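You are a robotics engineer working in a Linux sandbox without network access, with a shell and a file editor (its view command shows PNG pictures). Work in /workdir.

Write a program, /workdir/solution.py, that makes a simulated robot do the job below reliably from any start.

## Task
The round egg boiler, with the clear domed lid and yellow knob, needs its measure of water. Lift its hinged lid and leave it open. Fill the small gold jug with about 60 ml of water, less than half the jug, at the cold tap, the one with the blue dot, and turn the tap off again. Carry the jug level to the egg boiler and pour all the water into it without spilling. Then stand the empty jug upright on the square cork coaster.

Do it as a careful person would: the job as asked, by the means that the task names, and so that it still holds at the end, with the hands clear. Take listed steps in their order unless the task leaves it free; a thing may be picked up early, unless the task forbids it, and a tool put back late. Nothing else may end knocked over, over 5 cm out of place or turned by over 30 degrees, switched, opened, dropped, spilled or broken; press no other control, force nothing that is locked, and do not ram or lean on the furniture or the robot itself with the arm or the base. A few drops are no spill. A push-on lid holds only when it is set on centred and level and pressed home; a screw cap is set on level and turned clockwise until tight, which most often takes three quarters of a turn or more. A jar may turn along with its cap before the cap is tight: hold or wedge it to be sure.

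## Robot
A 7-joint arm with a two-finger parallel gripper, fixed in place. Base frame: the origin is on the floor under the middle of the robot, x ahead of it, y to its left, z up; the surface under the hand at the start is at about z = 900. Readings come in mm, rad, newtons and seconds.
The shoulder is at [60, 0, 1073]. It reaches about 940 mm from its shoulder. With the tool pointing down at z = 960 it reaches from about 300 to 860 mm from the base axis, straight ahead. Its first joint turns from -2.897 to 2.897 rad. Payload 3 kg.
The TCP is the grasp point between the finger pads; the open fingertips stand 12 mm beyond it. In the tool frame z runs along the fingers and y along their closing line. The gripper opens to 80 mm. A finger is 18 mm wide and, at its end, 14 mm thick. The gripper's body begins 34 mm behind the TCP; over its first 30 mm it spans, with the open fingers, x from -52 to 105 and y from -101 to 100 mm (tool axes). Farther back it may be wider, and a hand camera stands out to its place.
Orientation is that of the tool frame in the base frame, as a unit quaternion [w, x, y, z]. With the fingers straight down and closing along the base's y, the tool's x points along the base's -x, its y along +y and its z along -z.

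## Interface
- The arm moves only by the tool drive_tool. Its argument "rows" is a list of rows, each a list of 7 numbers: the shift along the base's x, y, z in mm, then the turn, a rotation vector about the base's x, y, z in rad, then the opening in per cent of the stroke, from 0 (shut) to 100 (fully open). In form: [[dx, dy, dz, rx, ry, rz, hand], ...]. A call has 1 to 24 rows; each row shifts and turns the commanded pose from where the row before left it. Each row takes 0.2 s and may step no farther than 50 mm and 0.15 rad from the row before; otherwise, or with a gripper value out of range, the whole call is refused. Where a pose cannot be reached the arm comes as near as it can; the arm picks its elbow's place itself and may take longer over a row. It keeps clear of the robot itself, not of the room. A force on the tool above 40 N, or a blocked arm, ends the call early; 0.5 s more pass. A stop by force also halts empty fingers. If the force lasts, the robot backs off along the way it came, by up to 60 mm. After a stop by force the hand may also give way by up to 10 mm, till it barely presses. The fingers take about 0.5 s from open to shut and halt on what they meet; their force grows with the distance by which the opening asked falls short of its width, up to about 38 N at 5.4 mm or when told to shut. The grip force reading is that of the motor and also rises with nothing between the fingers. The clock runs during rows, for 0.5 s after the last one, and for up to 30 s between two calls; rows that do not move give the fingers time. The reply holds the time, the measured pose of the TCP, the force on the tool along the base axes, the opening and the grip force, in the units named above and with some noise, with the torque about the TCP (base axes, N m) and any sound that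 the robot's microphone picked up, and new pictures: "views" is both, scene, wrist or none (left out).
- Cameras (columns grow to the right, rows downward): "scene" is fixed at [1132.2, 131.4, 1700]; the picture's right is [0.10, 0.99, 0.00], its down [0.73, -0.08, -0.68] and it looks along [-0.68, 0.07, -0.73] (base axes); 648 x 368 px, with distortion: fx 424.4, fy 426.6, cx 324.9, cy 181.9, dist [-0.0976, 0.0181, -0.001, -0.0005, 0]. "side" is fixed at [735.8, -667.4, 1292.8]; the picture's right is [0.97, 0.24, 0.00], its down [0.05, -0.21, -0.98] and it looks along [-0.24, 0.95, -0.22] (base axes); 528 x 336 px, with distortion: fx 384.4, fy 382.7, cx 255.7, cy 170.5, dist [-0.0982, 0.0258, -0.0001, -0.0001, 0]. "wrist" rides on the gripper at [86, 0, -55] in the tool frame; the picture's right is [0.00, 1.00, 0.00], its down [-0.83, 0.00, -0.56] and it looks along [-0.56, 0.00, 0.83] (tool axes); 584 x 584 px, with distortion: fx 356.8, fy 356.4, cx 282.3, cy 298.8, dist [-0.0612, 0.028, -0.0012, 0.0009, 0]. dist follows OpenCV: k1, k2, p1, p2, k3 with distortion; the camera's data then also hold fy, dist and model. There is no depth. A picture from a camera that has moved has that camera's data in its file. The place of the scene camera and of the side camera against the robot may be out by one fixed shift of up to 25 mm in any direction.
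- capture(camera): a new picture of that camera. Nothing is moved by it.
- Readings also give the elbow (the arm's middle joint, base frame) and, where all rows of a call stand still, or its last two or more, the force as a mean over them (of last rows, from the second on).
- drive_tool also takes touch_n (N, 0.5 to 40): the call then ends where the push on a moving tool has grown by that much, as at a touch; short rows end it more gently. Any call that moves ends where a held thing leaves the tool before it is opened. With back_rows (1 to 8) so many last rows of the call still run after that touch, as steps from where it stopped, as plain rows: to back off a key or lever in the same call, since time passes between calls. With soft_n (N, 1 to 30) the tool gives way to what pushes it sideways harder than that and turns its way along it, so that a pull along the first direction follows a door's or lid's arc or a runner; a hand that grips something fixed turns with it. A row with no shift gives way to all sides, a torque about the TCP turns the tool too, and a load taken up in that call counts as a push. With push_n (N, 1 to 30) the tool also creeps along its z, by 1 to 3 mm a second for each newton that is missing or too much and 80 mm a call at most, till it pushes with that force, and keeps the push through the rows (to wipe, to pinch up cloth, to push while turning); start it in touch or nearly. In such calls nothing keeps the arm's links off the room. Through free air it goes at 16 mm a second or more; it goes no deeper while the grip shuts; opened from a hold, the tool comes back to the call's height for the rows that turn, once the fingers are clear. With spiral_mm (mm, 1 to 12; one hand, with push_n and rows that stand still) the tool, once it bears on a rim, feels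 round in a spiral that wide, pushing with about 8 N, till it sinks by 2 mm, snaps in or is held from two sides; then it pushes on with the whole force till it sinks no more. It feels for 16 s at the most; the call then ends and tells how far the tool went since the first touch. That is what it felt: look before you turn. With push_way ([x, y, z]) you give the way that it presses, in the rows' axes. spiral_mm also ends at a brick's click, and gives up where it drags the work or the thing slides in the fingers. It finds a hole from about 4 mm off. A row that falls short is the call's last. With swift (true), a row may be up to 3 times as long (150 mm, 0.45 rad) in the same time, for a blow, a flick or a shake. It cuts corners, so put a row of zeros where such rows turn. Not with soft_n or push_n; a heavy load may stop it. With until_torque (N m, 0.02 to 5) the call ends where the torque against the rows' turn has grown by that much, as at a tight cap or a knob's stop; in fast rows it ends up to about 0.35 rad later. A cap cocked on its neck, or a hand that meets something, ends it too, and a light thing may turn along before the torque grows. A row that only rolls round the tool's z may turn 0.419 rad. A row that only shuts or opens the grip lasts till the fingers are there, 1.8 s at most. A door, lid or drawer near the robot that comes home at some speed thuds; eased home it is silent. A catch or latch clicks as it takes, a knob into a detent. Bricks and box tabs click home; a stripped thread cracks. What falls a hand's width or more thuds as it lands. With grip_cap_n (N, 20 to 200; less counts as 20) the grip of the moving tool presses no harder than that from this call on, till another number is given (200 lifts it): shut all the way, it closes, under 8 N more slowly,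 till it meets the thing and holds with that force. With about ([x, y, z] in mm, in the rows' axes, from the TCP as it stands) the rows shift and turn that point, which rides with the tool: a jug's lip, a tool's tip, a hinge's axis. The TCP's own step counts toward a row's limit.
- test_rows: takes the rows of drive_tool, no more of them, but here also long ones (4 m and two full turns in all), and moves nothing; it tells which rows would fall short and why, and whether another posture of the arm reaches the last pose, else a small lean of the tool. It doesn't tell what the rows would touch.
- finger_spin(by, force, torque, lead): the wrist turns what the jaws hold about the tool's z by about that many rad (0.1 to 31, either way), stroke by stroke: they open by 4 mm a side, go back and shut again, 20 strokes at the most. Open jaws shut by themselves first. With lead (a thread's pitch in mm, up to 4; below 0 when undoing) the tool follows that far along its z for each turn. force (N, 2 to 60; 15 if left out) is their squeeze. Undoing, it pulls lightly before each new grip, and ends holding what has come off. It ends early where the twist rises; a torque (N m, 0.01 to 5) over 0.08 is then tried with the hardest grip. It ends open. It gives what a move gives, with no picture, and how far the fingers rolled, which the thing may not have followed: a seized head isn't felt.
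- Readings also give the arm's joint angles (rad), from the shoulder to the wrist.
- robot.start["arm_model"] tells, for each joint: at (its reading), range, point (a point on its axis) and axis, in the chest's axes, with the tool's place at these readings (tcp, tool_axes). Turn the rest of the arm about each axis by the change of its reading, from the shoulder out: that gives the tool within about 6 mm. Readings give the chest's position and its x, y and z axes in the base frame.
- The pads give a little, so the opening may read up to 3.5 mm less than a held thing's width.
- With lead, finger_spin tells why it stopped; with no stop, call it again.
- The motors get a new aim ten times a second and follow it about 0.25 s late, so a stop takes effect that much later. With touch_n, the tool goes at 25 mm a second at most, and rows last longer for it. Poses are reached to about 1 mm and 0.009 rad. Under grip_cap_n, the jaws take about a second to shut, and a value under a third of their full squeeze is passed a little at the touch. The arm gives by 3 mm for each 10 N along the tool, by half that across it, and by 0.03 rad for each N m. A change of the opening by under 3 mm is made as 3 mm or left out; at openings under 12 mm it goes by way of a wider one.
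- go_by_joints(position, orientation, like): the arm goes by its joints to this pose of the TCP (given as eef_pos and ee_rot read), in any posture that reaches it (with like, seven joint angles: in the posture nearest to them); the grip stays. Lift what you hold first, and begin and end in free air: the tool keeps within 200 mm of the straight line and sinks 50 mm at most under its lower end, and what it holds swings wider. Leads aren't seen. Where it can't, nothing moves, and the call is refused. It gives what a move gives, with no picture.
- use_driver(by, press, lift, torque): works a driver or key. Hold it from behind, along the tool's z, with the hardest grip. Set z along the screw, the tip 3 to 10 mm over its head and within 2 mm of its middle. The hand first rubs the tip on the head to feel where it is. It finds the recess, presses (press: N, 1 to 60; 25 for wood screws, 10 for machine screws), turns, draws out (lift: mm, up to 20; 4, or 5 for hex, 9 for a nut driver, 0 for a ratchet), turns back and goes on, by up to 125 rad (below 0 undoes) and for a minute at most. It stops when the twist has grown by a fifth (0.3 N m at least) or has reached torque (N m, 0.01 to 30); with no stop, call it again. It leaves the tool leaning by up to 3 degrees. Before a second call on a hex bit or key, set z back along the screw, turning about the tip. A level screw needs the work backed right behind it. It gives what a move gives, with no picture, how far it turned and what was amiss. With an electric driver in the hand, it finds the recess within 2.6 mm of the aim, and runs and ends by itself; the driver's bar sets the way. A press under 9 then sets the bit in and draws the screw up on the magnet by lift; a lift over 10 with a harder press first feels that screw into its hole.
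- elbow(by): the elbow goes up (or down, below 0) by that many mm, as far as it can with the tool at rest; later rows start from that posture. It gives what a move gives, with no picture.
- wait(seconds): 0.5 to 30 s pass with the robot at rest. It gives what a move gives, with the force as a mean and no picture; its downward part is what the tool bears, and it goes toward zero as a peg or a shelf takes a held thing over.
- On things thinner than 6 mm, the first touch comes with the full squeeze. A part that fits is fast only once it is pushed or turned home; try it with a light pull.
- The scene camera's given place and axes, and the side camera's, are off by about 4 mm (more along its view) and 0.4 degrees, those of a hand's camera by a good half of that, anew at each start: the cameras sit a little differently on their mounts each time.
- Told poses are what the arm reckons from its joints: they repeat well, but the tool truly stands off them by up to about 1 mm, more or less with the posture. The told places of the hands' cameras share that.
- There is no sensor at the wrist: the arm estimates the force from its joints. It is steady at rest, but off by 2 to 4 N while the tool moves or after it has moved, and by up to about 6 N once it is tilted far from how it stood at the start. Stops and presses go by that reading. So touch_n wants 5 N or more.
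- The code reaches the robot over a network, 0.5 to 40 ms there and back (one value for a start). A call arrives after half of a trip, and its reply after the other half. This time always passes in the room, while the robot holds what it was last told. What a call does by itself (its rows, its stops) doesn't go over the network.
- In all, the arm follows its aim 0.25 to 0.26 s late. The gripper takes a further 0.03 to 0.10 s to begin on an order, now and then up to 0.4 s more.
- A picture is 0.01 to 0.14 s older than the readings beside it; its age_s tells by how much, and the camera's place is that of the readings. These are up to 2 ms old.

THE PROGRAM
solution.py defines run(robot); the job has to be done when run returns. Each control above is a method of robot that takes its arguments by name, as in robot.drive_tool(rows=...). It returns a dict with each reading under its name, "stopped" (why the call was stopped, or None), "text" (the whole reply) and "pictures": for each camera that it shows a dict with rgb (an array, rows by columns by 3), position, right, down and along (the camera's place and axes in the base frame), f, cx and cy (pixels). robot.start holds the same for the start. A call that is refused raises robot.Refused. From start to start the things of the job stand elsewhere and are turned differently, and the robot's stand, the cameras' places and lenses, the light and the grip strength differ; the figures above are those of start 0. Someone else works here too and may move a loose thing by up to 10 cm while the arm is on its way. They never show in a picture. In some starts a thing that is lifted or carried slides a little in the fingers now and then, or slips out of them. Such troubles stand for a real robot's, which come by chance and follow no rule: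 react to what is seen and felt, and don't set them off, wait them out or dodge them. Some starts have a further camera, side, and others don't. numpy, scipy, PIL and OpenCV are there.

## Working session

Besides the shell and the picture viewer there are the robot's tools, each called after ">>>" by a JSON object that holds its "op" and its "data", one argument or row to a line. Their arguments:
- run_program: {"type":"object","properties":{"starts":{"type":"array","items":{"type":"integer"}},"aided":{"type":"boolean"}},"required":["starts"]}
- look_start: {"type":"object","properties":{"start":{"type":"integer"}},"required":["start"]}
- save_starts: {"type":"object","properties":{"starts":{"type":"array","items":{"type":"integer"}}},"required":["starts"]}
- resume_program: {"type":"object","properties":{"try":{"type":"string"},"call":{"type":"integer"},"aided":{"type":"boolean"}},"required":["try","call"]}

Start 0 reads:
t: 0.0
eef_pos: [511.1, -94.9, 1293.3]
ee_rot: [0.0, 0.0, 1.0, 0.0]
force: [0.0, 0.0, 0.0]
torque: [0.0, 0.0, 0.0]
grip_width: 80.1
grip_force: 0.0
joint angles: [-0.152, -0.276, -0.045, 1.799, -0.012, 1.62, -0.195]
elbow: [53.0, -3.1, 1399.1]
chest position: [0.2, 0.2, 1073.0]
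chest axes: [[1.0, 0.0, 0.0], [0.0, 1.0, 0.0], [0.0, 0.0, 1.0]]
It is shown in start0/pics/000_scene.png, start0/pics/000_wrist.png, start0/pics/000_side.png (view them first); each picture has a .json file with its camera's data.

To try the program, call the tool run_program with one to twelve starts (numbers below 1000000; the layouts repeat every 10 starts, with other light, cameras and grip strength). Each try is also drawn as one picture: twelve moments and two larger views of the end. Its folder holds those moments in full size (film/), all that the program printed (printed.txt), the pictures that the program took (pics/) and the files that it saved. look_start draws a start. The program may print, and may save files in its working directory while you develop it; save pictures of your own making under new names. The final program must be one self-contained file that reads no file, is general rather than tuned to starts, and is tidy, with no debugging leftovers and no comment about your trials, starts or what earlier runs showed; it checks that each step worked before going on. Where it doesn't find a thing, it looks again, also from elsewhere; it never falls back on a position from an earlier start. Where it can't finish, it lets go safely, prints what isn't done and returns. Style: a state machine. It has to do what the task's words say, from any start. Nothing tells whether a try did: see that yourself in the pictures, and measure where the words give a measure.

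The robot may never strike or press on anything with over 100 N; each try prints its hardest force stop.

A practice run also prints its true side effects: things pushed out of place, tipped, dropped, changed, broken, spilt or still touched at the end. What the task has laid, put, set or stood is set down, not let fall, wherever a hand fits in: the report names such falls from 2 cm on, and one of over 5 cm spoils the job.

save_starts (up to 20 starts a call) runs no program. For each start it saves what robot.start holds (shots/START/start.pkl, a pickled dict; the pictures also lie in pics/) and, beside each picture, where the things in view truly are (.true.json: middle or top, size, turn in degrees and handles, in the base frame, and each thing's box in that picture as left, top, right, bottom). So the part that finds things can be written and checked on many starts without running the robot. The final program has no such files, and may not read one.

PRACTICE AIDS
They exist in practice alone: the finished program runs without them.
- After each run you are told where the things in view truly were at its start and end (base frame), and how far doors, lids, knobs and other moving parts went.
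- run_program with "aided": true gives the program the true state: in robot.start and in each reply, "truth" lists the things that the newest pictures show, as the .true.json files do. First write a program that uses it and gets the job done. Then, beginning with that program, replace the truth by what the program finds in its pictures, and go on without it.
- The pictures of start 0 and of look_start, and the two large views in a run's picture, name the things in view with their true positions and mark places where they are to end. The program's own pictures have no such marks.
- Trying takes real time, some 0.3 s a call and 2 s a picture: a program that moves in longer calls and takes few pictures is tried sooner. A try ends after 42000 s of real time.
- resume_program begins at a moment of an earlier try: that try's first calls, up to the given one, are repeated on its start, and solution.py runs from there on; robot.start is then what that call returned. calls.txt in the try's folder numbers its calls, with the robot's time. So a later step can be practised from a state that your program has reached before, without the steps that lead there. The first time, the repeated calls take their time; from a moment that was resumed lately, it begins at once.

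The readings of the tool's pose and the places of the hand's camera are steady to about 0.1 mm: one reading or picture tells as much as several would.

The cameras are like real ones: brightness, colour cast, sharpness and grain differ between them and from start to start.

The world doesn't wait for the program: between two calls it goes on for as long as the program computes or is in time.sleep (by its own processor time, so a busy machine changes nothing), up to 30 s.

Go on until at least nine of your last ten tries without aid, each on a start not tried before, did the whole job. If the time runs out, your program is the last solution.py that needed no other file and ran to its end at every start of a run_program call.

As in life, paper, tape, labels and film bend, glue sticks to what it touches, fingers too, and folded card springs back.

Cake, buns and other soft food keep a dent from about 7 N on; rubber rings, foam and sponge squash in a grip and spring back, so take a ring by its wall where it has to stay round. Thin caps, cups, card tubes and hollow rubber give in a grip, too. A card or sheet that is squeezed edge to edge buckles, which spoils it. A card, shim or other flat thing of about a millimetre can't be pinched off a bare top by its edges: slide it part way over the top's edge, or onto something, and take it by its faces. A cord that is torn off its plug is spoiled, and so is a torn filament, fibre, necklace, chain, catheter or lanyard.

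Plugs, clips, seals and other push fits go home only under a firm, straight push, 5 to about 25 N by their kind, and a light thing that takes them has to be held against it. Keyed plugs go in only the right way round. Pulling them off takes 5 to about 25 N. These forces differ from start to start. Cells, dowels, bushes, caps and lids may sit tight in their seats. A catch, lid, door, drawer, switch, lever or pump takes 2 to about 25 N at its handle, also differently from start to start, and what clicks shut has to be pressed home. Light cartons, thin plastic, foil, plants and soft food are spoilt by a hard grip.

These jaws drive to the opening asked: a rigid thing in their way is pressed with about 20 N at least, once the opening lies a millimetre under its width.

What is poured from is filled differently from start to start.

```bash
cd /workdir; ls -laR . | head -50; cat start0/pics/*.json; nproc; python3 -c "import cv2, scipy, numpy; print(cv2.__version__, scipy.__version__, numpy.__version__)"
```

```text
.:
total 16
drwxr-xr-x  4 agent agent 4096 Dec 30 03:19 .
drwxr-xr-x 22 root  root  4096 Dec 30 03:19 ..
drwxr-xr-x  2 agent agent 4096 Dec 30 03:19 pics
drwxr-xr-x  3 agent agent 4096 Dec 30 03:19 start0

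./pics:
total 8
drwxr-xr-x 2 agent agent 4096 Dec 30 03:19 .
drwxr-xr-x 4 agent agent 4096 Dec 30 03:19 ..

./start0:
total 12
drwxr-xr-x 3 agent agent 4096 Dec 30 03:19 .
drwxr-xr-x 4 agent agent 4096 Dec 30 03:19 ..
drwxr-xr-x 2 agent agent 4096 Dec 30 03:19 pics

./start0/pics:
total 1184
drwxr-xr-x 2 agent agent   4096 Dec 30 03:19 .
drwxr-xr-x 3 agent agent   4096 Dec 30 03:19 ..
-rw-r--r-- 1 agent agent    275 Jan  1  1970 000_scene.json
-rw-r--r-- 1 agent agent 369040 Jan  1  1970 000_scene.png
-rw-r--r-- 1 agent agent    273 Jan  1  1970 000_side.json
-rw-r--r-- 1 agent agent 286410 Jan  1  1970 000_side.png
-rw-r--r-- 1 agent agent    272 Jan  1  1970 000_wrist.json
-rw-r--r-- 1 agent agent 529821 Jan  1  1970 000_wrist.png
{"position": [1132.2, 131.4, 1700.0], "right": [0.1036, 0.9946, 0.0], "down": [0.7276, -0.0758, -0.6818], "along": [-0.6781, 0.0706, -0.7315], "f": 424.4, "cx": 324.9, "cy": 181.9, "fy": 426.6, "dist": [-0.0976, 0.0181, -0.001, -0.0005, 0], "model": "radial", "age_s": 0.091}{"position": [735.8, -667.4, 1292.8], "right": [0.97, 0.2431, 0.0], "down": [0.0537, -0.2145, -0.9752], "along": [-0.2371, 0.946, -0.2211], "f": 384.4, "cx": 255.7, "cy": 170.5, "fy": 382.7, "dist": [-0.0982, 0.0258, -0.0001, -0.0001, 0], "model": "radial", "age_s": 0.039}{"position": [425.2, -95.2, 1348.0], "right": [-0.0001, 1.0, -0.0013], "down": [0.8268, 0.0009, 0.5626], "along": [0.5626, -0.001, -0.8268], "f": 356.8, "cx": 282.3, "cy": 298.8, "fy": 356.4, "dist": [-0.0612, 0.028, -0.0012, 0.0009, 0], "model": "radial", "age_s": 0.032}2
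4.12.0 1.16.1 2.3.5
```

View /workdir/start0/pics/000_scene.png

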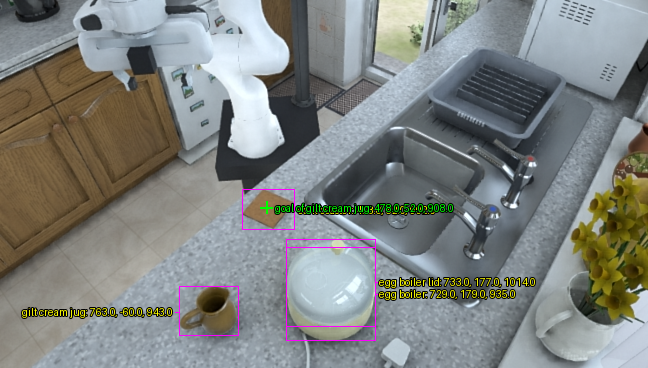

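View /workdir/start0/pics/000_wrist.png

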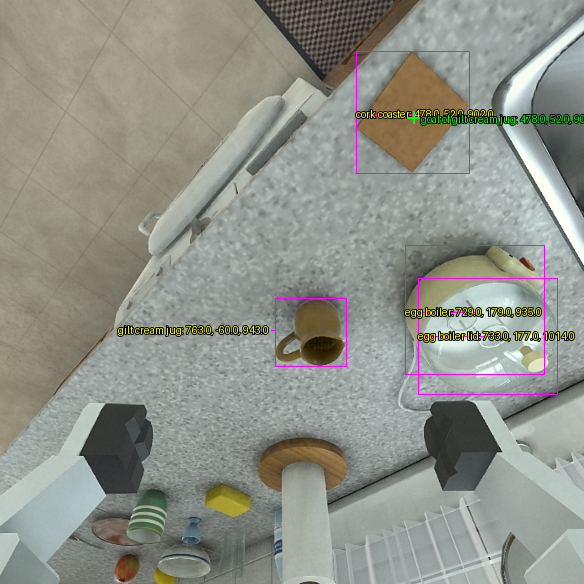

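View /workdir/start0/pics/000_side.png

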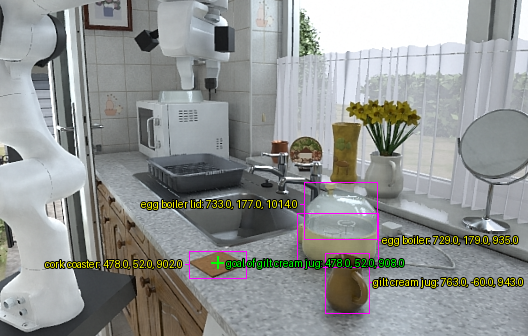

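>>> {"op": "save_starts", "data": {
  "starts": [0,1,2,3,4,5,6,7,8,9,10,11,12,13,14,15,16,17,18,19]
}}

```text
shots/0: start.pkl, pics/000_scene.true.json, pics/000_wrist.true.json, pics/000_side.true.json
shots/1: start.pkl, pics/000_scene.true.json, pics/000_wrist.true.json, pics/000_side.true.json
shots/2: start.pkl, pics/000_scene.true.json, pics/000_wrist.true.json, pics/000_side.true.json
shots/3: start.pkl, pics/000_scene.true.json, pics/000_wrist.true.json, pics/000_side.true.json
shots/4: start.pkl, pics/000_scene.true.json, pics/000_wrist.true.json, pics/000_side.true.json
shots/5: start.pkl, pics/000_scene.true.json, pics/000_wrist.true.json, pics/000_side.true.json
shots/6: start.pkl, pics/000_scene.true.json, pics/000_wrist.true.json, pics/000_side.true.json
shots/7: start.pkl, pics/000_scene.true.json, pics/000_wrist.true.json, pics/000_side.true.json
shots/8: start.pkl, pics/000_scene.true.json, pics/000_wrist.true.json, pics/000_side.true.json
shots/9: start.pkl, pics/000_scene.true.json, pics/000_wrist.true.json, pics/000_side.true.json
shots/10: start.pkl, pics/000_scene.true.json, pics/000_wrist.true.json, pics/000_side.true.json
shots/11: start.pkl, pics/000_scene.true.json, pics/000_wrist.true.json, pics/000_side.true.json
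shots/12: start.pkl, pics/000_scene.true.json, pics/000_wrist.true.json, pics/000_side.true.json
shots/13: start.pkl, pics/000_scene.true.json, pics/000_wrist.true.json, pics/000_side.true.json
shots/14: start.pkl, pics/000_scene.true.json, pics/000_wrist.true.json, pics/000_side.true.json
shots/15: start.pkl, pics/000_scene.true.json, pics/000_wrist.true.json, pics/000_side.true.json
shots/16: start.pkl, pics/000_scene.true.json, pics/000_wrist.true.json, pics/000_side.true.json
shots/17: start.pkl, pics/000_scene.true.json, pics/000_wrist.true.json, pics/000_side.true.json
shots/18: start.pkl, pics/000_scene.true.json, pics/000_wrist.true.json, pics/000_side.true.json
shots/19: start.pkl, pics/000_scene.true.json, pics/000_wrist.true.json, pics/000_side.true.json
```

```bash
cd /workdir; ls -R shots/0; for f in shots/0/pics/*.true.json; do echo $f; cat $f; echo; done; python3 -c "
import pickle, numpy as np
s=pickle.load(open('shots/0/start.pkl','rb'))
for k,v in s.items():
    if k=='pictures':
        for c,p in v.items(): print(c,{a:(b.shape if hasattr(b,'shape') else b) for a,b in p.items()})
    else: print(k,repr(v))
"
```

```text
shots/0:
pics
start.pkl

shots/0/pics:
000_scene.json
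000_scene.png
000_scene.true.json
000_side.json
000_side.png
000_side.true.json
000_wrist.json
000_wrist.png
000_wrist.true.json
shots/0/pics/000_scene.true.json
{"time_s": 0.0, "things": [{"name": "egg boiler lid", "centre": [733.0, 177.0, 1014.0], "handles": [[708.0, 191.0, 1059.0]], "moves": "turns", "axis": [0.48, 0.88, 0.0], "pivot": [812.0, 134.0, 972.0], "now": -0.0, "shut_open": [0.0, 95.0], "box": [286, 239, 375, 326]}, {"name": "gilt cream jug", "centre": [763.0, -60.0, 943.0], "size": [107.0, 71.0, 86.0], "yaw": -62.0, "tilt": 0, "foot_top_z": [900.0, 986.0], "handles": [[785.0, -101.0, 958.0]], "box": [179, 286, 238, 335]}, {"name": "egg boiler", "centre": [729.0, 179.0, 935.0], "size": [170.0, 182.0, 70.0], "yaw": -119.0, "tilt": 0, "foot_top_z": [900.0, 970.0], "box": [286, 247, 375, 340]}, {"name": "cork coaster", "centre": [478.0, 52.0, 902.0], "size": [90.0, 90.0, 5.0], "yaw": 56.0, "tilt": 0, "foot_top_z": [900.0, 905.0], "box": [242, 189, 294, 229]}]}
shots/0/pics/000_side.true.json
{"time_s": 0.0, "things": [{"name": "egg boiler lid", "centre": [733.0, 177.0, 1014.0], "handles": [[708.0, 191.0, 1059.0]], "moves": "turns", "axis": [0.48, 0.88, 0.0], "pivot": [812.0, 134.0, 972.0], "now": -0.0, "shut_open": [0.0, 95.0], "box": [304, 182, 377, 239]}, {"name": "gilt cream jug", "centre": [763.0, -60.0, 943.0], "size": [107.0, 71.0, 86.0], "yaw": -62.0, "tilt": 0, "foot_top_z": [900.0, 986.0], "handles": [[785.0, -101.0, 958.0]], "box": [325, 253, 369, 313]}, {"name": "egg boiler", "centre": [729.0, 179.0, 935.0], "size": [170.0, 182.0, 70.0], "yaw": -119.0, "tilt": 0, "foot_top_z": [900.0, 970.0], "box": [297, 213, 378, 267]}, {"name": "cork coaster", "centre": [478.0, 52.0, 902.0], "size": [90.0, 90.0, 5.0], "yaw": 56.0, "tilt": 0, "foot_top_z": [900.0,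 905.0], "box": [189, 251, 246, 278]}]}
shots/0/pics/000_wrist.true.json
{"time_s": 0.0, "things": [{"name": "egg boiler lid", "centre": [733.0, 177.0, 1014.0], "handles": [[708.0, 191.0, 1059.0]], "moves": "turns", "axis": [0.48, 0.88, 0.0], "pivot": [812.0, 134.0, 972.0], "now": -0.0, "shut_open": [0.0, 95.0], "box": [418, 278, 557, 394]}, {"name": "gilt cream jug", "centre": [763.0, -60.0, 943.0], "size": [107.0, 71.0, 86.0], "yaw": -62.0, "tilt": 0, "foot_top_z": [900.0, 986.0], "handles": [[785.0, -101.0, 958.0]], "box": [275, 298, 346, 366]}, {"name": "egg boiler", "centre": [729.0, 179.0, 935.0], "size": [170.0, 182.0, 70.0], "yaw": -119.0, "tilt": 0, "foot_top_z": [900.0, 970.0], "box": [405, 245, 544, 374]}, {"name": "cork coaster", "centre": [478.0, 52.0, 902.0], "size": [90.0, 90.0, 5.0], "yaw": 56.0, "tilt": 0, "foot_top_z": [900.0, 905.0], "box": [356, 51, 469, 173]}]}
stopped None
text 't: 0.0\neef_pos: [511.1, -94.9, 1293.3]\nee_rot: [0.0, 0.0, 1.0, 0.0]\nforce: [0.0, 0.0, 0.0]\ntorque: [0.0, 0.0, 0.0]\ngrip_width: 80.1\ngrip_force: 0.0\njoint angles: [-0.152, -0.276, -0.045, 1.799, -0.012, 1.62, -0.195]\nelbow: [53.0, -3.1, 1399.1]\nchest position: [0.2, 0.2, 1073.0]\nchest axes: [[1.0, 0.0, 0.0], [0.0, 1.0, 0.0], [0.0, 0.0, 1.0]]'
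t 0.0
eef_pos [511.1, -94.9, 1293.3]
ee_rot [0.0, 0.0, 1.0, 0.0]
force [0.0, 0.0, 0.0]
torque [0.0, 0.0, 0.0]
grip_width 80.1
grip_force 0.0
joint angles [-0.152, -0.276, -0.045, 1.799, -0.012, 1.62, -0.195]
elbow [53.0, -3.1, 1399.1]
chest position [0.2, 0.2, 1073.0]
chest axes [[1.0, 0.0, 0.0], [0.0, 1.0, 0.0], [0.0, 0.0, 1.0]]
scene {'position': (3,), 'right': (3,), 'down': (3,), 'along': (3,), 'f': 424.4, 'cx': 324.9, 'cy': 181.9, 'fy': 426.6, 'dist': (5,), 'model': 'radial', 'age_s': 0.091, 'rgb': (368, 648, 3)}
wrist {'position': (3,), 'right': (3,), 'down': (3,), 'along': (3,), 'f': 356.8, 'cx': 282.3, 'cy': 298.8, 'fy': 356.4, 'dist': (5,), 'model': 'radial', 'age_s': 0.032, 'rgb': (584, 584, 3)}
side {'position': (3,), 'right': (3,), 'down': (3,), 'along': (3,), 'f': 384.4, 'cx': 255.7, 'cy': 170.5, 'fy': 382.7, 'dist': (5,), 'model': 'radial', 'age_s': 0.039, 'rgb': (336, 528, 3)}
arm_model {'at': [-0.15254, -0.27646, -0.04503, 1.79909, -0.01222, 1.61897, -0.19635], 'range': [[-2.86234, 2.86234], [-1.72788, 1.72788], [-2.86234, 2.86234], [0.10472, 3.03687], [-2.86234, 2.86234], [-0.57596, 3.12414], [-3.64774, 2.07694]], 'point': [[60.0, 0.0, 0.0], [60.0, 0.0, 0.0], [-25.2, 13.1, 304.0], [52.6, -2.6, 326.5], [424.7, -77.7, 427.3], [424.7, -77.7, 427.3], [510.9, -94.9, 320.3]], 'axis': [[0.0, 0.0, 1.0], [0.1519, 0.9884, 0.0], [-0.2698, 0.0415, 0.962], [0.1946, 0.9808, 0.0123], [0.9796, -0.1949, 0.0479], [0.1952, 0.9808, 0.0], [-0.0003, 0.0001, -1.0]], 'slides': [False, False, False, False, False, False, False], 'tcp': [510.9, -94.9, 220.3], 'tool_axes': [[-1.0, 0.0001, 0.0003], [0.0001, 1.0, 0.0001], [-0.0003, 0.0001, -1.0]]}
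```

```bash
cd /workdir; mkdir -p dev; cat > dev/mont.py <<'E'
import pickle, numpy as np, cv2
for cam in ['scene','wrist','side']:
    ims=[]
    for i in range(10):
        s=pickle.load(open(f'shots/{i}/start.pkl','rb'))
        if cam in s['pictures']:
            im=s['pictures'][cam]['rgb'].copy()
        else: im=np.zeros((336,528,3),np.uint8)
        cv2.putText(im,str(i),(5,25),0,1,(255,0,0),2)
        ims.append(im)
    print(cam,[i.shape for i in ims])
    H=max(i.shape[0] for i in ims);W=max(i.shape[1] for i in ims)
    ims=[np.pad(i,((0,H-i.shape[0]),(0,W-i.shape[1]),(0,0))) for i in ims]
    while len(ims)%3: ims.append(ims[0]*0)
    m=np.vstack([np.hstack(ims[j:j+3]) for j in range(0,len(ims),3)])
    cv2.imwrite(f'dev/m_{cam}.png',m[...,::-1])
E
python3 dev/mont.py
```

```text
scene [(368, 648, 3), (368, 648, 3), (368, 648, 3), (368, 648, 3), (368, 648, 3), (368, 648, 3), (368, 648, 3), (368, 648, 3), (368, 648, 3), (368, 648, 3)]
wrist [(584, 584, 3), (584, 584, 3), (584, 584, 3), (584, 584, 3), (584, 584, 3), (584, 584, 3), (584, 584, 3), (584, 584, 3), (584, 584, 3), (584, 584, 3)]
side [(336, 528, 3), (336, 528, 3), (336, 528, 3), (336, 528, 3), (336, 528, 3), (336, 528, 3), (336, 528, 3), (336, 528, 3), (336, 528, 3), (336, 528, 3)]
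```

View /workdir/dev/m_scene.png

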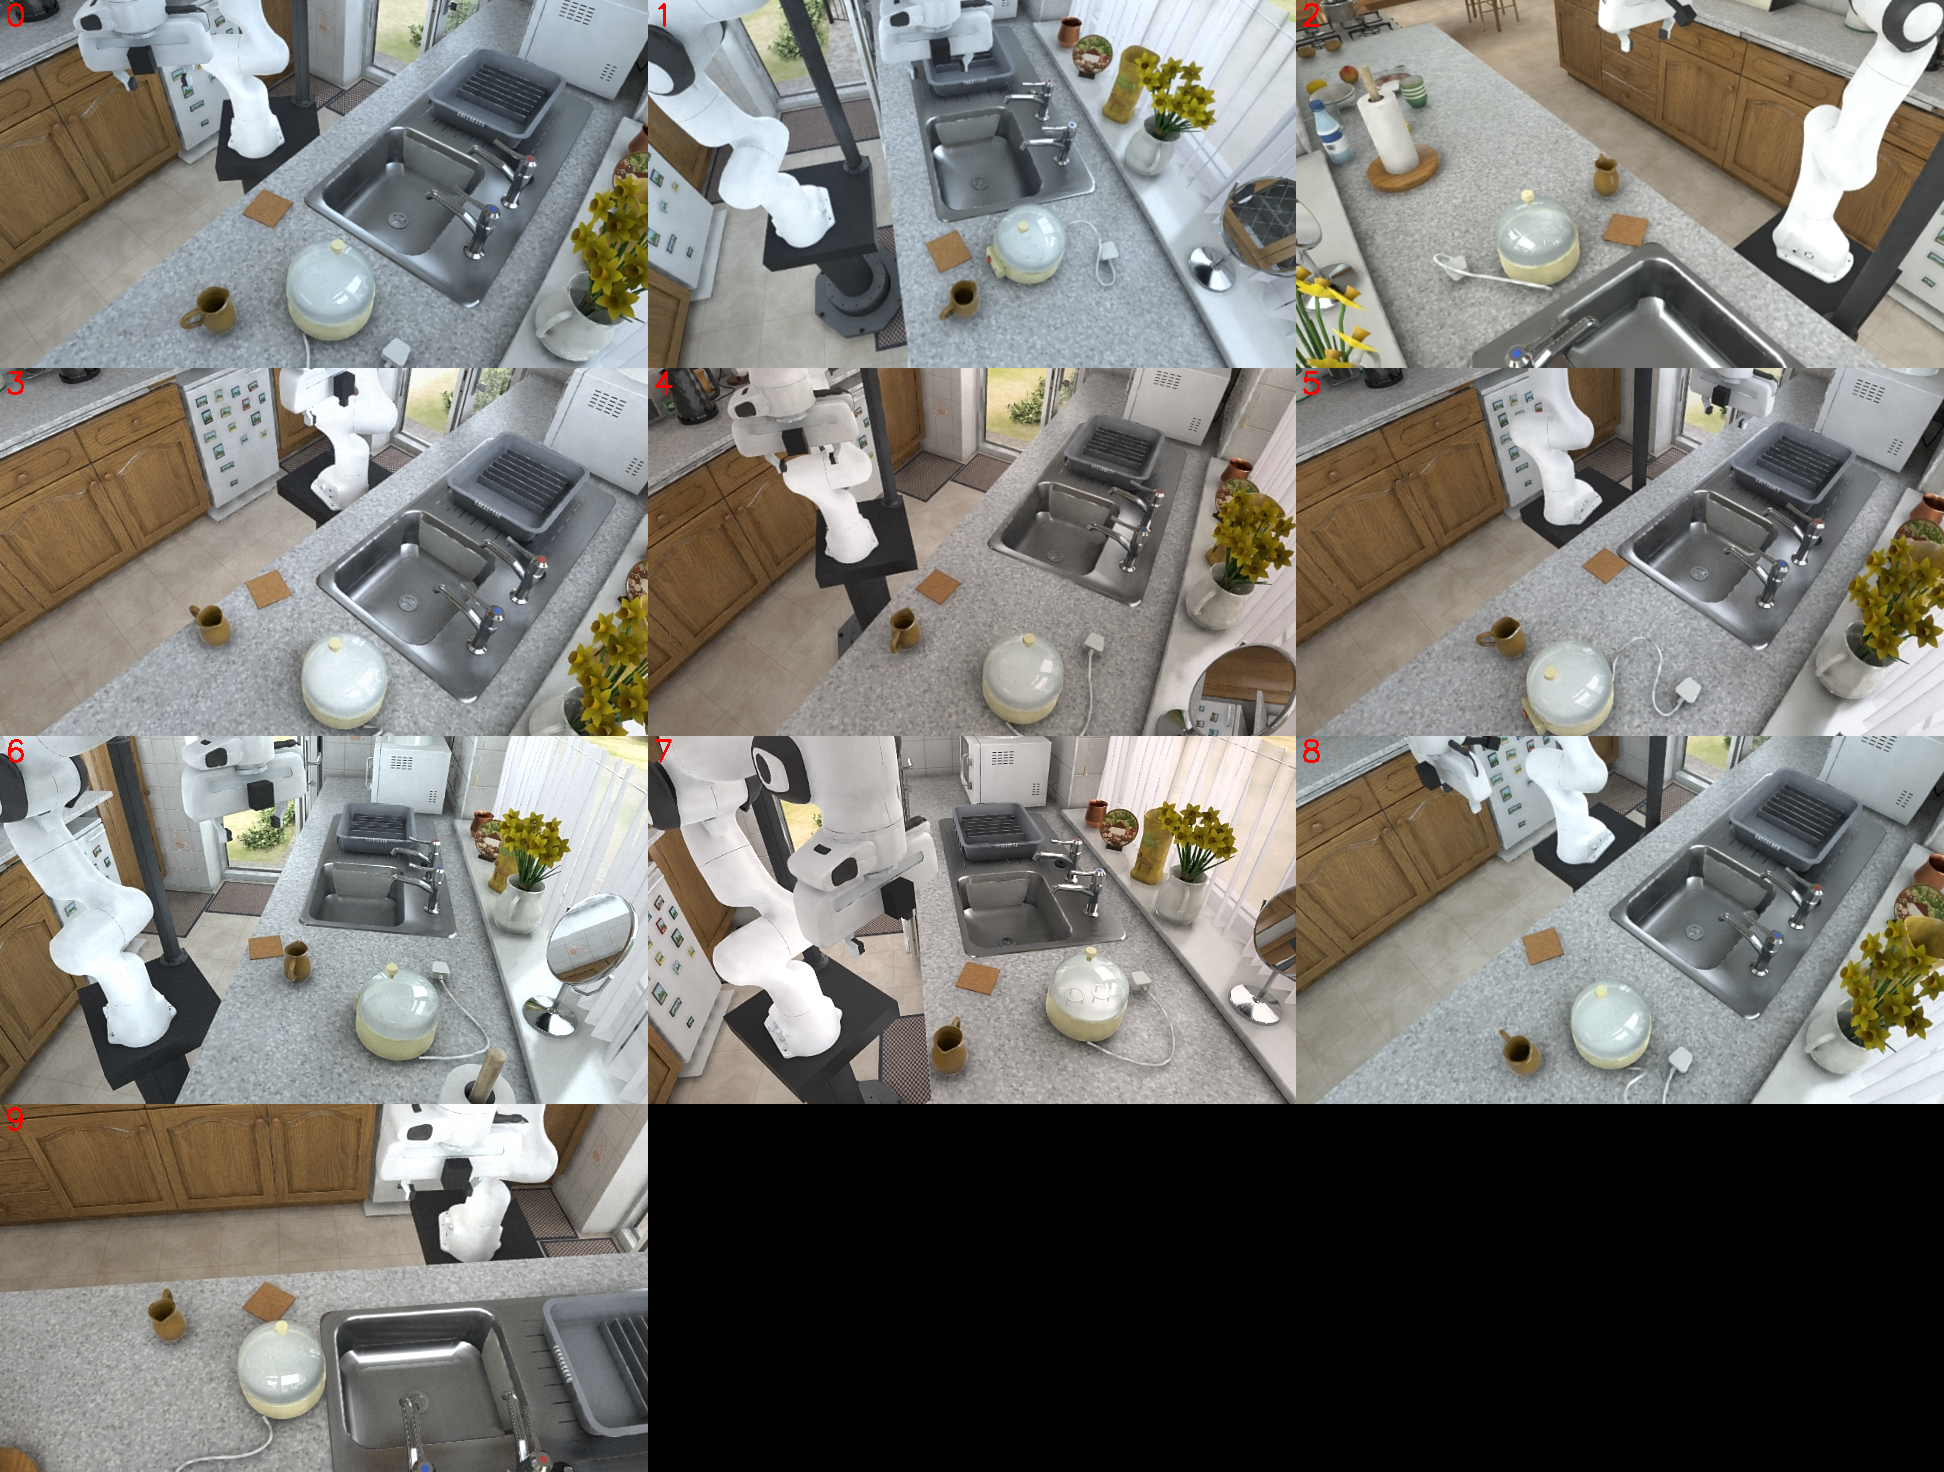

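View /workdir/dev/m_wrist.png

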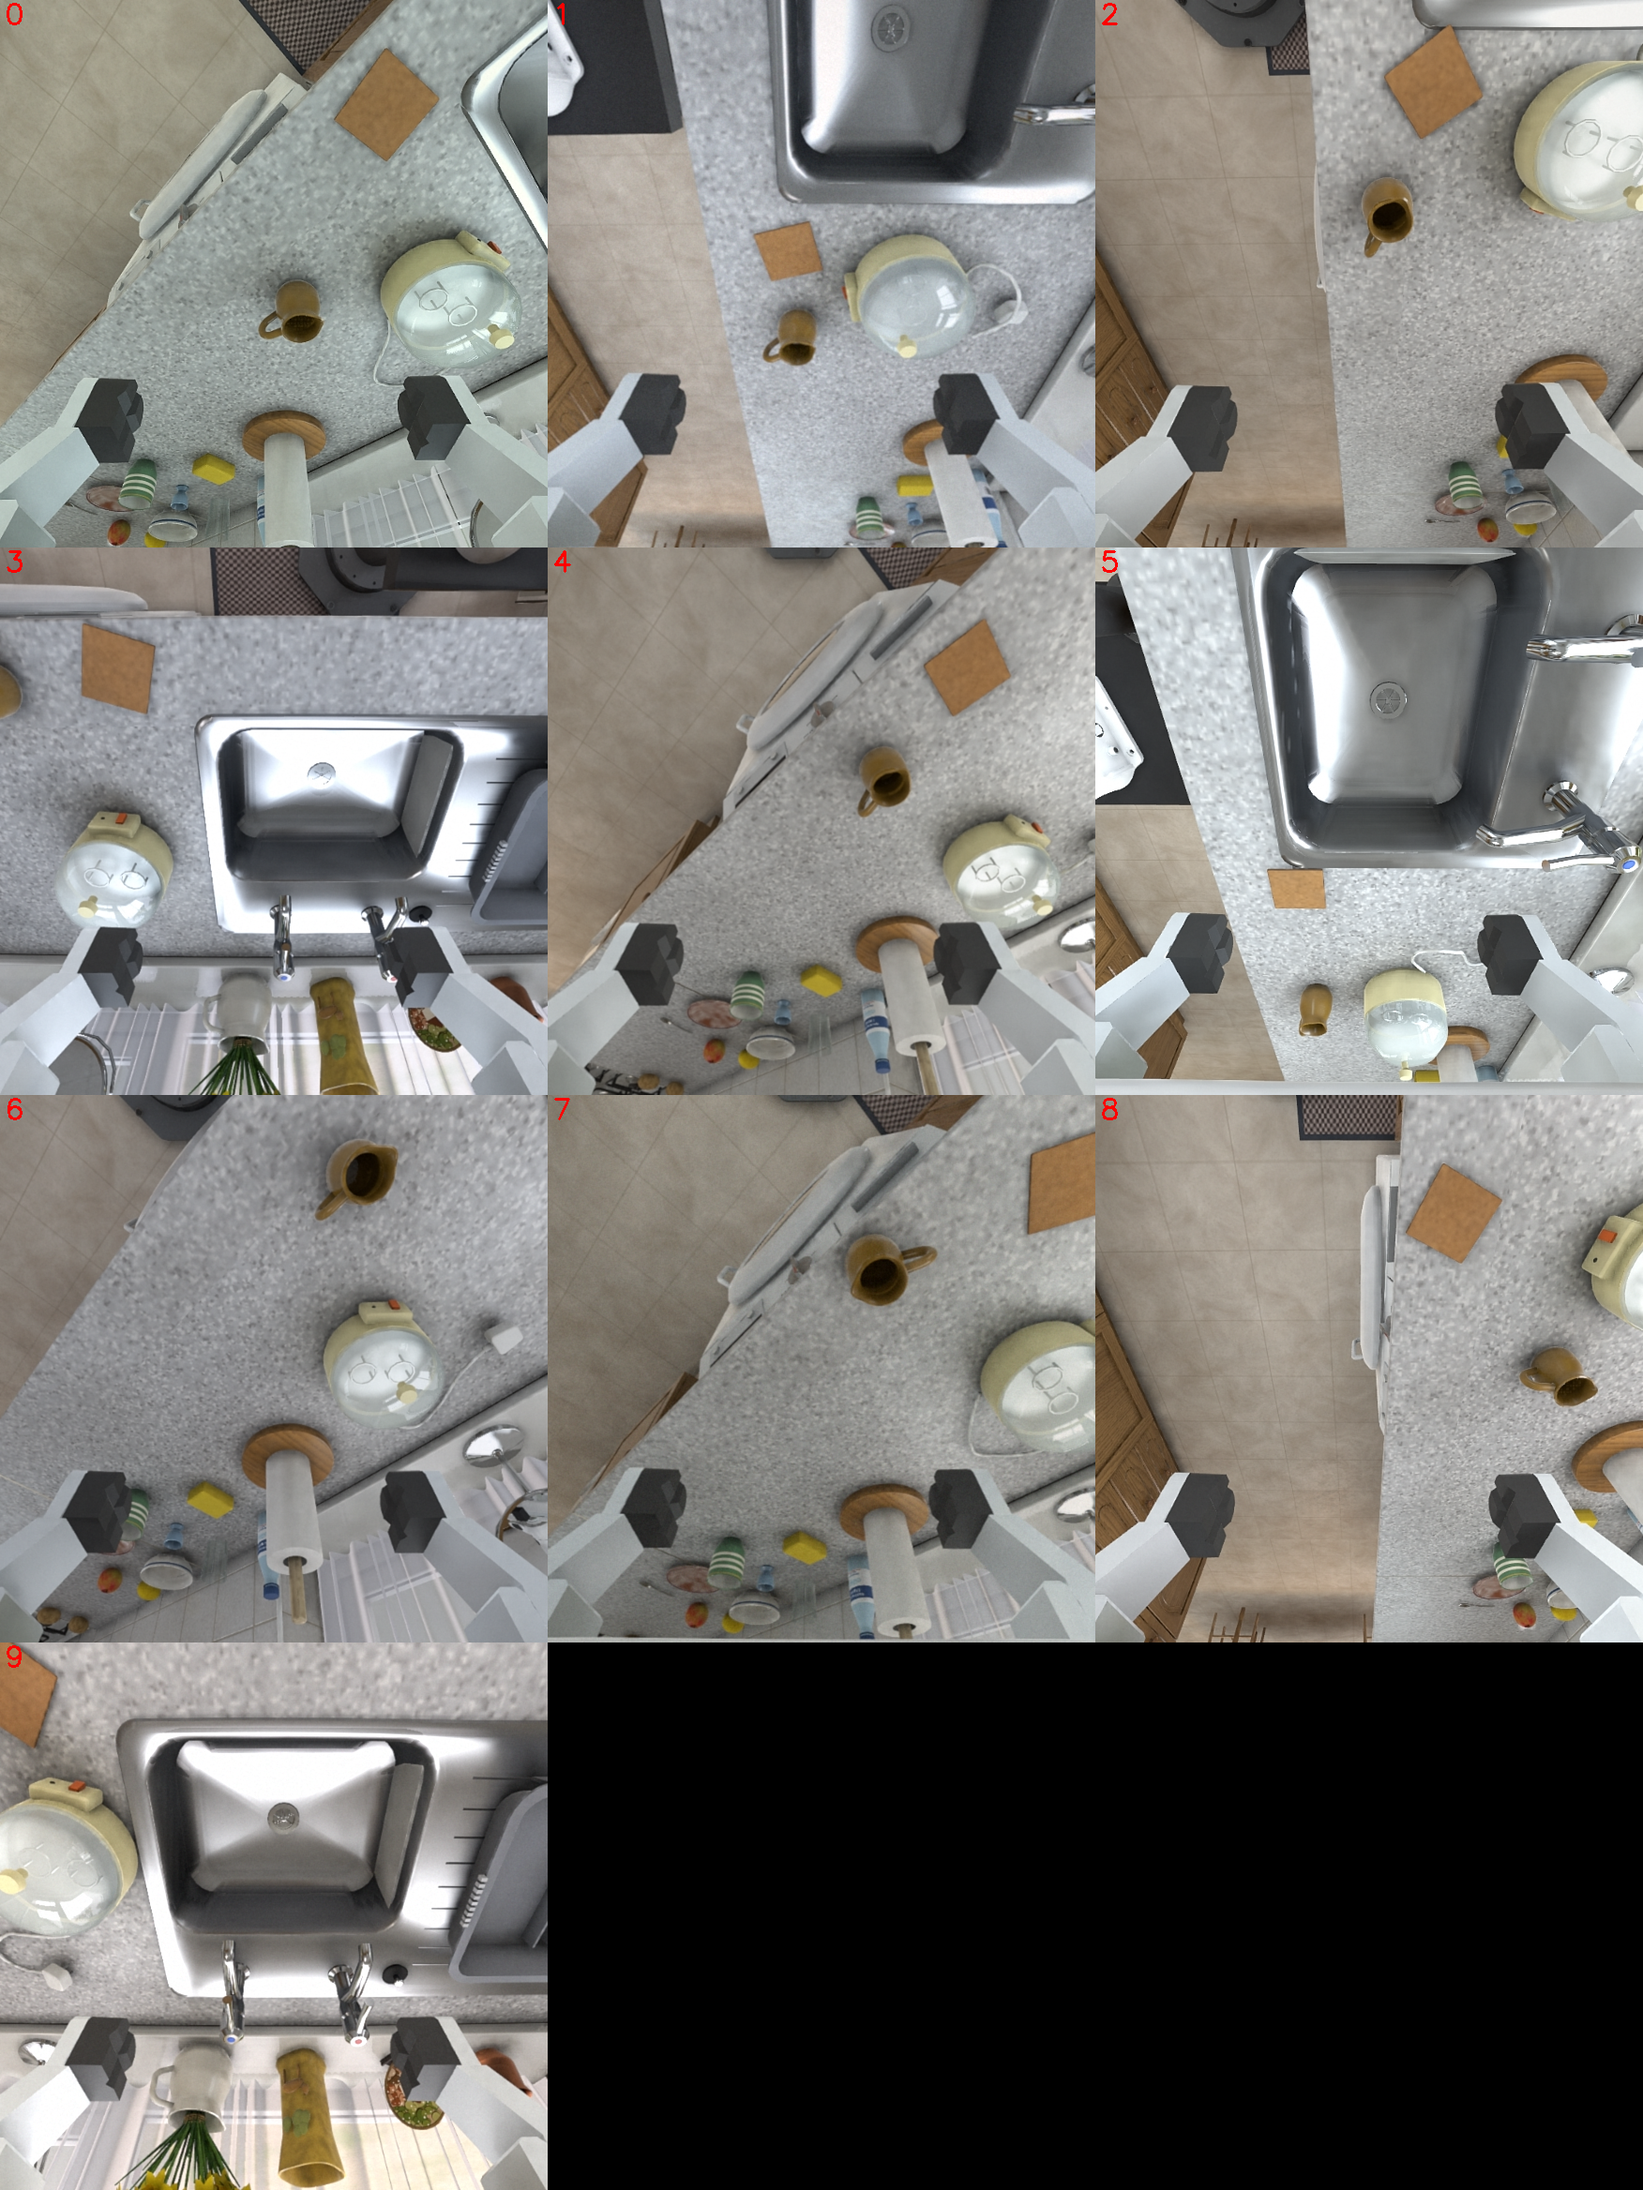

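```bash
cd /workdir; cat > dev/tr.py <<'E'
import pickle, numpy as np, json,glob,sys
for i in range(20):
    s=pickle.load(open(f'shots/{i}/start.pkl','rb'))
    T={}
    for f in glob.glob(f'shots/{i}/pics/*.true.json'):
        for t in json.load(open(f))['things']: T[t['name']]=t
    print(i,s['eef_pos'],s['ee_rot'],s['chest position'],s['pictures']['scene']['position'],s['pictures']['scene']['along'],list(s['pictures']))
    if i<11:
      for n,t in sorted(T.items()):
        print('    ',{k:v for k,v in t.items() if k not in('box','moves','tilt','now')})
E
python3 dev/tr.py
```

```text
0 [511.1, -94.9, 1293.3] [0.0, 0.0, 1.0, 0.0] [0.2, 0.2, 1073.0] [1132.2  131.4 1700. ] [-0.6781  0.0706 -0.7315] ['scene', 'wrist', 'side']
     {'name': 'cork coaster', 'centre': [478.0, 52.0, 902.0], 'size': [90.0, 90.0, 5.0], 'yaw': 56.0, 'foot_top_z': [900.0, 905.0]}
     {'name': 'egg boiler', 'centre': [729.0, 179.0, 935.0], 'size': [170.0, 182.0, 70.0], 'yaw': -119.0, 'foot_top_z': [900.0, 970.0]}
     {'name': 'egg boiler lid', 'centre': [733.0, 177.0, 1014.0], 'handles': [[708.0, 191.0, 1059.0]], 'axis': [0.48, 0.88, 0.0], 'pivot': [812.0, 134.0, 972.0], 'shut_open': [0.0, 95.0]}
     {'name': 'gilt cream jug', 'centre': [763.0, -60.0, 943.0], 'size': [107.0, 71.0, 86.0], 'yaw': -62.0, 'foot_top_z': [900.0, 986.0], 'handles': [[785.0, -101.0, 958.0]]}
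1 [139.3, 464.7, 1314.1] [0.0, 0.0, 1.0, 0.0] [0.0, -0.0, 1073.0] [ 731.5  394.6 1737.4] [-0.5773  0.1334 -0.8056] ['scene', 'wrist', 'side']
     {'name': 'cold tap', 'centre': [100.0, 805.0, 1035.0], 'handles': [[100.0, 754.0, 1047.0]], 'axis': [0.0, 0.0, 1.0], 'pivot': [100.0, 816.0, 903.0], 'shut_open': [0.0, 90.0]}
     {'name': 'cork coaster', 'centre': [316.0, 428.0, 902.0], 'size': [90.0, 90.0, 5.0], 'yaw': -166.0, 'foot_top_z': [900.0, 905.0]}
     {'name': 'egg boiler', 'centre': [366.0, 612.0, 935.0], 'size': [170.0, 182.0, 70.0], 'yaw': 12.0, 'foot_top_z': [900.0, 970.0]}
     {'name': 'egg boiler lid', 'centre': [365.0, 616.0, 1014.0], 'handles': [[371.0, 589.0, 1059.0]], 'axis': [-0.98, -0.2, 0.0], 'pivot': [347.0, 704.0, 972.0], 'shut_open': [0.0, 95.0]}
     {'name': 'gilt cream jug', 'centre': [468.0, 422.0, 943.0], 'size': [107.0, 71.0, 86.0], 'yaw': -60.0, 'foot_top_z': [900.0, 986.0], 'handles': [[491.0, 382.0, 958.0]]}
2 [347.5, 357.6, 1320.9] [0.0, 0.0, 1.0, 0.0] [-0.1, 0.1, 1073.0] [-225.8  873.8 1620. ] [ 0.591  -0.4837 -0.6456] ['scene', 'wrist', 'side']
     {'name': 'cork coaster', 'centre': [292.0, 449.0, 904.0], 'size': [90.0, 90.0, 5.0], 'yaw': 35.0, 'foot_top_z': [900.0, 908.0]}
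     {'name': 'egg boiler', 'centre': [355.0, 644.0, 935.0], 'size': [170.0, 182.0, 70.0], 'yaw': 74.0, 'foot_top_z': [900.0, 970.0]}
     {'name': 'egg boiler lid', 'centre': [351.0, 646.0, 1014.0], 'handles': [[378.0, 638.0, 1059.0]], 'axis': [-0.28, -0.96, 0.0], 'pivot': [265.0, 671.0, 972.0], 'shut_open': [0.0, 95.0]}
     {'name': 'gilt cream jug', 'centre': [453.0, 387.0, 943.0], 'size': [107.0, 71.0, 86.0], 'yaw': -25.0, 'foot_top_z': [900.0, 986.0], 'handles': [[495.0, 368.0, 958.0]]}
3 [275.5, -332.1, 1319.2] [-0.001, 0.0, 1.0, 0.001] [0.1, -0.0, 1072.8] [ 791.1 -832.8 1744.9] [-0.4535  0.4637 -0.7612] ['scene', 'wrist', 'side']
     {'name': 'cork coaster', 'centre': [258.0, -527.0, 902.0], 'size': [90.0, 90.0, 5.0], 'yaw': 163.0, 'foot_top_z': [900.0, 905.0]}
     {'name': 'egg boiler', 'centre': [561.0, -582.0, 935.0], 'size': [170.0, 182.0, 70.0], 'yaw': -96.0, 'foot_top_z': [900.0, 970.0]}
     {'name': 'egg boiler lid', 'centre': [565.0, -583.0, 1014.0], 'handles': [[537.0, -580.0, 1059.0]], 'axis': [0.11, 0.99, 0.0], 'pivot': [654.0, -593.0, 972.0], 'shut_open': [0.0, 95.0]}
     {'name': 'gilt cream jug', 'centre': [258.0, -698.0, 943.0], 'size': [107.0, 71.0, 86.0], 'yaw': -168.0, 'foot_top_z': [900.0, 986.0], 'handles': [[212.0, -707.0, 958.0]]}
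4 [442.8, 31.7, 1345.6] [-0.001, 0.0, 1.0, -0.001] [-0.0, 0.1, 1073.1] [1104.6  177.3 1734.9] [-0.663   0.1801 -0.7266] ['scene', 'wrist', 'side']
     {'name': 'cork coaster', 'centre': [433.0, 248.0, 902.0], 'size': [90.0, 90.0, 5.0], 'yaw': 39.0, 'foot_top_z': [900.0, 905.0]}
     {'name': 'egg boiler', 'centre': [758.0, 370.0, 935.0], 'size': [170.0, 182.0, 70.0], 'yaw': -115.0, 'foot_top_z': [900.0, 970.0]}
     {'name': 'egg boiler lid', 'centre': [761.0, 368.0, 1014.0], 'handles': [[736.0, 380.0, 1059.0]], 'axis': [0.43, 0.9, 0.0], 'pivot': [843.0, 329.0, 972.0], 'shut_open': [0.0, 95.0]}
     {'name': 'gilt cream jug', 'centre': [589.0, 132.0, 943.0], 'size': [107.0, 71.0, 86.0], 'yaw': -31.0, 'foot_top_z': [900.0, 986.0], 'handles': [[629.0, 108.0, 958.0]]}
5 [-83.7, 488.7, 1249.3] [0.0, -0.001, 1.0, 0.0] [-0.1, -0.0, 1073.2] [ 697.4  876.9 1715.2] [-0.492  -0.4491 -0.7458] ['scene', 'wrist', 'side']
     {'name': 'cold tap', 'centre': [50.0, 755.0, 1035.0], 'handles': [[50.0, 704.0, 1047.0]], 'axis': [0.0, 0.0, 1.0], 'pivot': [50.0, 766.0, 903.0], 'shut_open': [0.0, 90.0]}
     {'name': 'cork coaster', 'centre': [233.0, 386.0, 902.0], 'size': [90.0, 90.0, 5.0], 'yaw': -90.0, 'foot_top_z': [900.0, 905.0]}
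     {'name': 'egg boiler', 'centre': [544.0, 584.0, 935.0], 'size': [170.0, 182.0, 70.0], 'yaw': 77.0, 'foot_top_z': [900.0, 970.0]}
     {'name': 'egg boiler lid', 'centre': [539.0, 585.0, 1014.0], 'handles': [[567.0, 578.0, 1059.0]], 'axis': [-0.22, -0.97, 0.0], 'pivot': [452.0, 605.0, 972.0], 'shut_open': [0.0, 95.0]}
     {'name': 'gilt cream jug', 'centre': [567.0, 387.0, 943.0], 'size': [107.0, 71.0, 86.0], 'yaw': -32.0, 'foot_top_z': [900.0, 986.0], 'handles': [[606.0, 362.0, 958.0]]}
     {'name': 'hot tap', 'centre': [-140.0, 761.0, 1035.0], 'handles': [[-140.0, 710.0, 1047.0]], 'axis': [0.0, 0.0, -1.0], 'pivot': [-140.0, 772.0, 903.0], 'shut_open': [0.0, 90.0]}
6 [350.9, 247.7, 1346.9] [0.0, 0.001, 1.0, 0.0] [-0.0, 0.2, 1073.0] [ 907.4  -17.1 1609.5] [-0.6505  0.4894 -0.5809] ['scene', 'wrist', 'side']
     {'name': 'cork coaster', 'centre': [143.0, 354.0, 902.0], 'size': [90.0, 90.0, 5.0], 'yaw': 155.0, 'foot_top_z': [900.0, 905.0]}
     {'name': 'egg boiler', 'centre': [550.0, 437.0, 935.0], 'size': [170.0, 182.0, 70.0], 'yaw': -88.0, 'foot_top_z': [900.0, 970.0]}
     {'name': 'egg boiler lid', 'centre': [554.0, 437.0, 1014.0], 'handles': [[526.0, 436.0, 1059.0]], 'axis': [-0.04, 1.0, 0.0], 'pivot': [644.0, 440.0, 972.0], 'shut_open': [0.0, 95.0]}
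     {'name': 'gilt cream jug', 'centre': [297.0, 351.0, 943.0], 'size': [107.0, 71.0, 86.0], 'yaw': -46.0, 'foot_top_z': [900.0, 986.0], 'handles': [[330.0, 318.0, 958.0]]}
7 [442.8, 0.0, 1286.6] [-0.001, 0.001, 1.0, 0.001] [0.0, -0.2, 1073.0] [ 791.9 -264.  1616. ] [-0.4659  0.6428 -0.6081] ['scene', 'wrist', 'side']
     {'name': 'cork coaster', 'centre': [385.0, 302.0, 902.0], 'size': [90.0, 90.0, 5.0], 'yaw': 17.0, 'foot_top_z': [900.0, 905.0]}
     {'name': 'egg boiler', 'centre': [637.0, 357.0, 935.0], 'size': [170.0, 182.0, 70.0], 'yaw': -137.0, 'foot_top_z': [900.0, 970.0]}
     {'name': 'egg boiler lid', 'centre': [640.0, 354.0, 1014.0], 'handles': [[621.0, 375.0, 1059.0]], 'axis': [0.73, 0.68, 0.0], 'pivot': [702.0, 288.0, 972.0], 'shut_open': [0.0, 95.0]}
     {'name': 'gilt cream jug', 'centre': [469.0, 93.0, 943.0], 'size': [107.0, 71.0, 86.0], 'yaw': 112.0, 'foot_top_z': [900.0, 986.0], 'handles': [[451.0, 136.0, 958.0]]}
8 [477.9, 198.0, 1317.7] [0.0, 0.002, 1.0, 0.0] [0.0, -0.1, 1073.0] [ 714.3  833.2 1776.1] [-0.4377 -0.3968 -0.8068] ['scene', 'wrist', 'side']
     {'name': 'cork coaster', 'centre': [464.0, 317.0, 902.0], 'size': [90.0, 90.0, 5.0], 'yaw': 154.0, 'foot_top_z': [900.0, 905.0]}
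     {'name': 'egg boiler', 'centre': [510.0, 598.0, 935.0], 'size': [170.0, 182.0, 70.0], 'yaw': -12.0, 'foot_top_z': [900.0, 970.0]}
     {'name': 'egg boiler lid', 'centre': [511.0, 602.0, 1014.0], 'handles': [[505.0, 575.0, 1059.0]], 'axis': [-0.98, 0.2, 0.0], 'pivot': [529.0, 690.0, 972.0], 'shut_open': [0.0, 95.0]}
     {'name': 'gilt cream jug', 'centre': [684.0, 494.0, 943.0], 'size': [107.0, 71.0, 86.0], 'yaw': -92.0, 'foot_top_z': [900.0, 986.0], 'handles': [[683.0, 448.0, 958.0]]}
9 [430.0, -302.4, 1306.1] [0.0, 0.0, 1.0, 0.0] [-0.2, 0.1, 1072.9] [ 956.8 -512.9 1771.1] [-0.5994  0.05   -0.7989] ['scene', 'wrist', 'side']
     {'name': 'cold tap', 'centre': [755.0, -350.0, 1035.0], 'handles': [[704.0, -350.0, 1047.0]], 'axis': [0.0, 0.0, 1.0], 'pivot': [766.0, -350.0, 903.0], 'shut_open': [0.0, 90.0]}
     {'name': 'cork coaster', 'centre': [333.0, -596.0, 902.0], 'size': [90.0, 90.0, 5.0], 'yaw': 143.0, 'foot_top_z': [900.0, 905.0]}
     {'name': 'egg boiler', 'centre': [523.0, -566.0, 935.0], 'size': [170.0, 182.0, 70.0], 'yaw': -105.0, 'foot_top_z': [900.0, 970.0]}
     {'name': 'egg boiler lid', 'centre': [527.0, -568.0, 1014.0], 'handles': [[500.0, -560.0, 1059.0]], 'axis': [0.25, 0.97, 0.0], 'pivot': [614.0, -590.0, 972.0], 'shut_open': [0.0, 95.0]}
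     {'name': 'egg boiler switch', 'centre': [436.0, -531.0, 932.0], 'handles': [[431.0, -530.0, 926.0]], 'axis': [-0.25, -0.97, 0.0], 'pivot': [438.0, -532.0, 932.0], 'shut_open': [0.0, 18.0]}
     {'name': 'gilt cream jug', 'centre': [371.0, -813.0, 943.0], 'size': [107.0, 71.0, 86.0], 'yaw': -179.0, 'foot_top_z': [900.0, 986.0], 'handles': [[325.0, -814.0, 958.0]]}
10 [292.3, 421.8, 1339.8] [0.0, -0.001, 1.0, 0.0] [-0.1, -0.1, 1073.1] [1033.7  424.6 1741.5] [-0.5769 -0.2944 -0.7619] ['scene', 'wrist', 'side']
     {'name': 'cork coaster', 'centre': [478.0, 52.0, 902.0], 'size': [90.0, 90.0, 5.0], 'yaw': 56.0, 'foot_top_z': [900.0, 905.0]}
     {'name': 'egg boiler', 'centre': [729.0, 179.0, 935.0], 'size': [170.0, 182.0, 70.0], 'yaw': -119.0, 'foot_top_z': [900.0, 970.0]}
     {'name': 'egg boiler lid', 'centre': [733.0, 177.0, 1014.0], 'handles': [[708.0, 191.0, 1059.0]], 'axis': [0.48, 0.88, 0.0], 'pivot': [812.0, 134.0, 972.0], 'shut_open': [0.0, 95.0]}
     {'name': 'gilt cream jug', 'centre': [763.0, -60.0, 943.0], 'size': [107.0, 71.0, 86.0], 'yaw': -62.0, 'foot_top_z': [900.0, 986.0], 'handles': [[785.0, -101.0, 958.0]]}
     {'name': 'hot tap', 'centre': [510.0, 637.0, 1035.0], 'handles': [[474.0, 601.0, 1047.0]], 'axis': [0.0, 0.0, -1.0], 'pivot': [518.0, 645.0, 903.0], 'shut_open': [0.0, 90.0]}
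11 [389.2, 353.4, 1315.6] [0.0, -0.001, 1.0, 0.0] [-0.0, -0.1, 1073.1] [ 838.2  750.9 1565.6] [-0.7431 -0.3074 -0.5944] ['scene', 'wrist', 'side']
12 [49.9, 553.7, 1289.4] [0.0, 0.0, 1.0, 0.0] [-0.1, -0.3, 1073.0] [ 704.   817.9 1675.6] [-0.591  -0.3785 -0.7123] ['scene', 'wrist', 'side']
13 [188.1, -324.7, 1335.0] [0.001, 0.0, 1.0, 0.0] [0.1, 0.1, 1072.9] [ 654.4 -967.5 1713.2] [-0.2997  0.634  -0.7129] ['scene', 'wrist', 'side']
14 [551.5, -30.5, 1341.3] [0.0, 0.0, 1.0, 0.0] [0.2, -0.0, 1072.9] [1055.7 -131.  1598.3] [-0.6295  0.52   -0.5774] ['scene', 'wrist', 'side']
15 [387.4, 272.3, 1321.8] [0.0, 0.0, 1.0, 0.0] [-0.0, 0.1, 1073.0] [ 774.9  681.7 1762.8] [-0.5527 -0.2352 -0.7995] ['scene', 'wrist', 'side']
16 [241.0, 388.8, 1308.7] [0.0, 0.0, 1.0, -0.001] [-0.1, 0.0, 1072.9] [ 826.7 -133.5 2119.1] [-0.428   0.4389 -0.79  ] ['scene', 'wrist', 'side']
17 [467.6, 87.3, 1325.7] [0.0, 0.0, 1.0, 0.0] [0.1, 0.2, 1073.1] [ 718.1  686.6 1805.9] [-0.3293 -0.4587 -0.8253] ['scene', 'wrist', 'side']
18 [278.4, 462.9, 1253.8] [0.0, -0.001, 1.0, 0.0] [-0.1, -0.1, 1072.9] [ 780.7  866.5 1709.9] [-0.5136 -0.4314 -0.7417] ['scene', 'wrist', 'side']
19 [505.5, -68.0, 1263.4] [0.0, 0.0, 1.0, 0.0] [0.0, 0.1, 1073.2] [ 551.  -974.5 1813.3] [-0.1032  0.5403 -0.8351] ['scene', 'wrist', 'side']
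```

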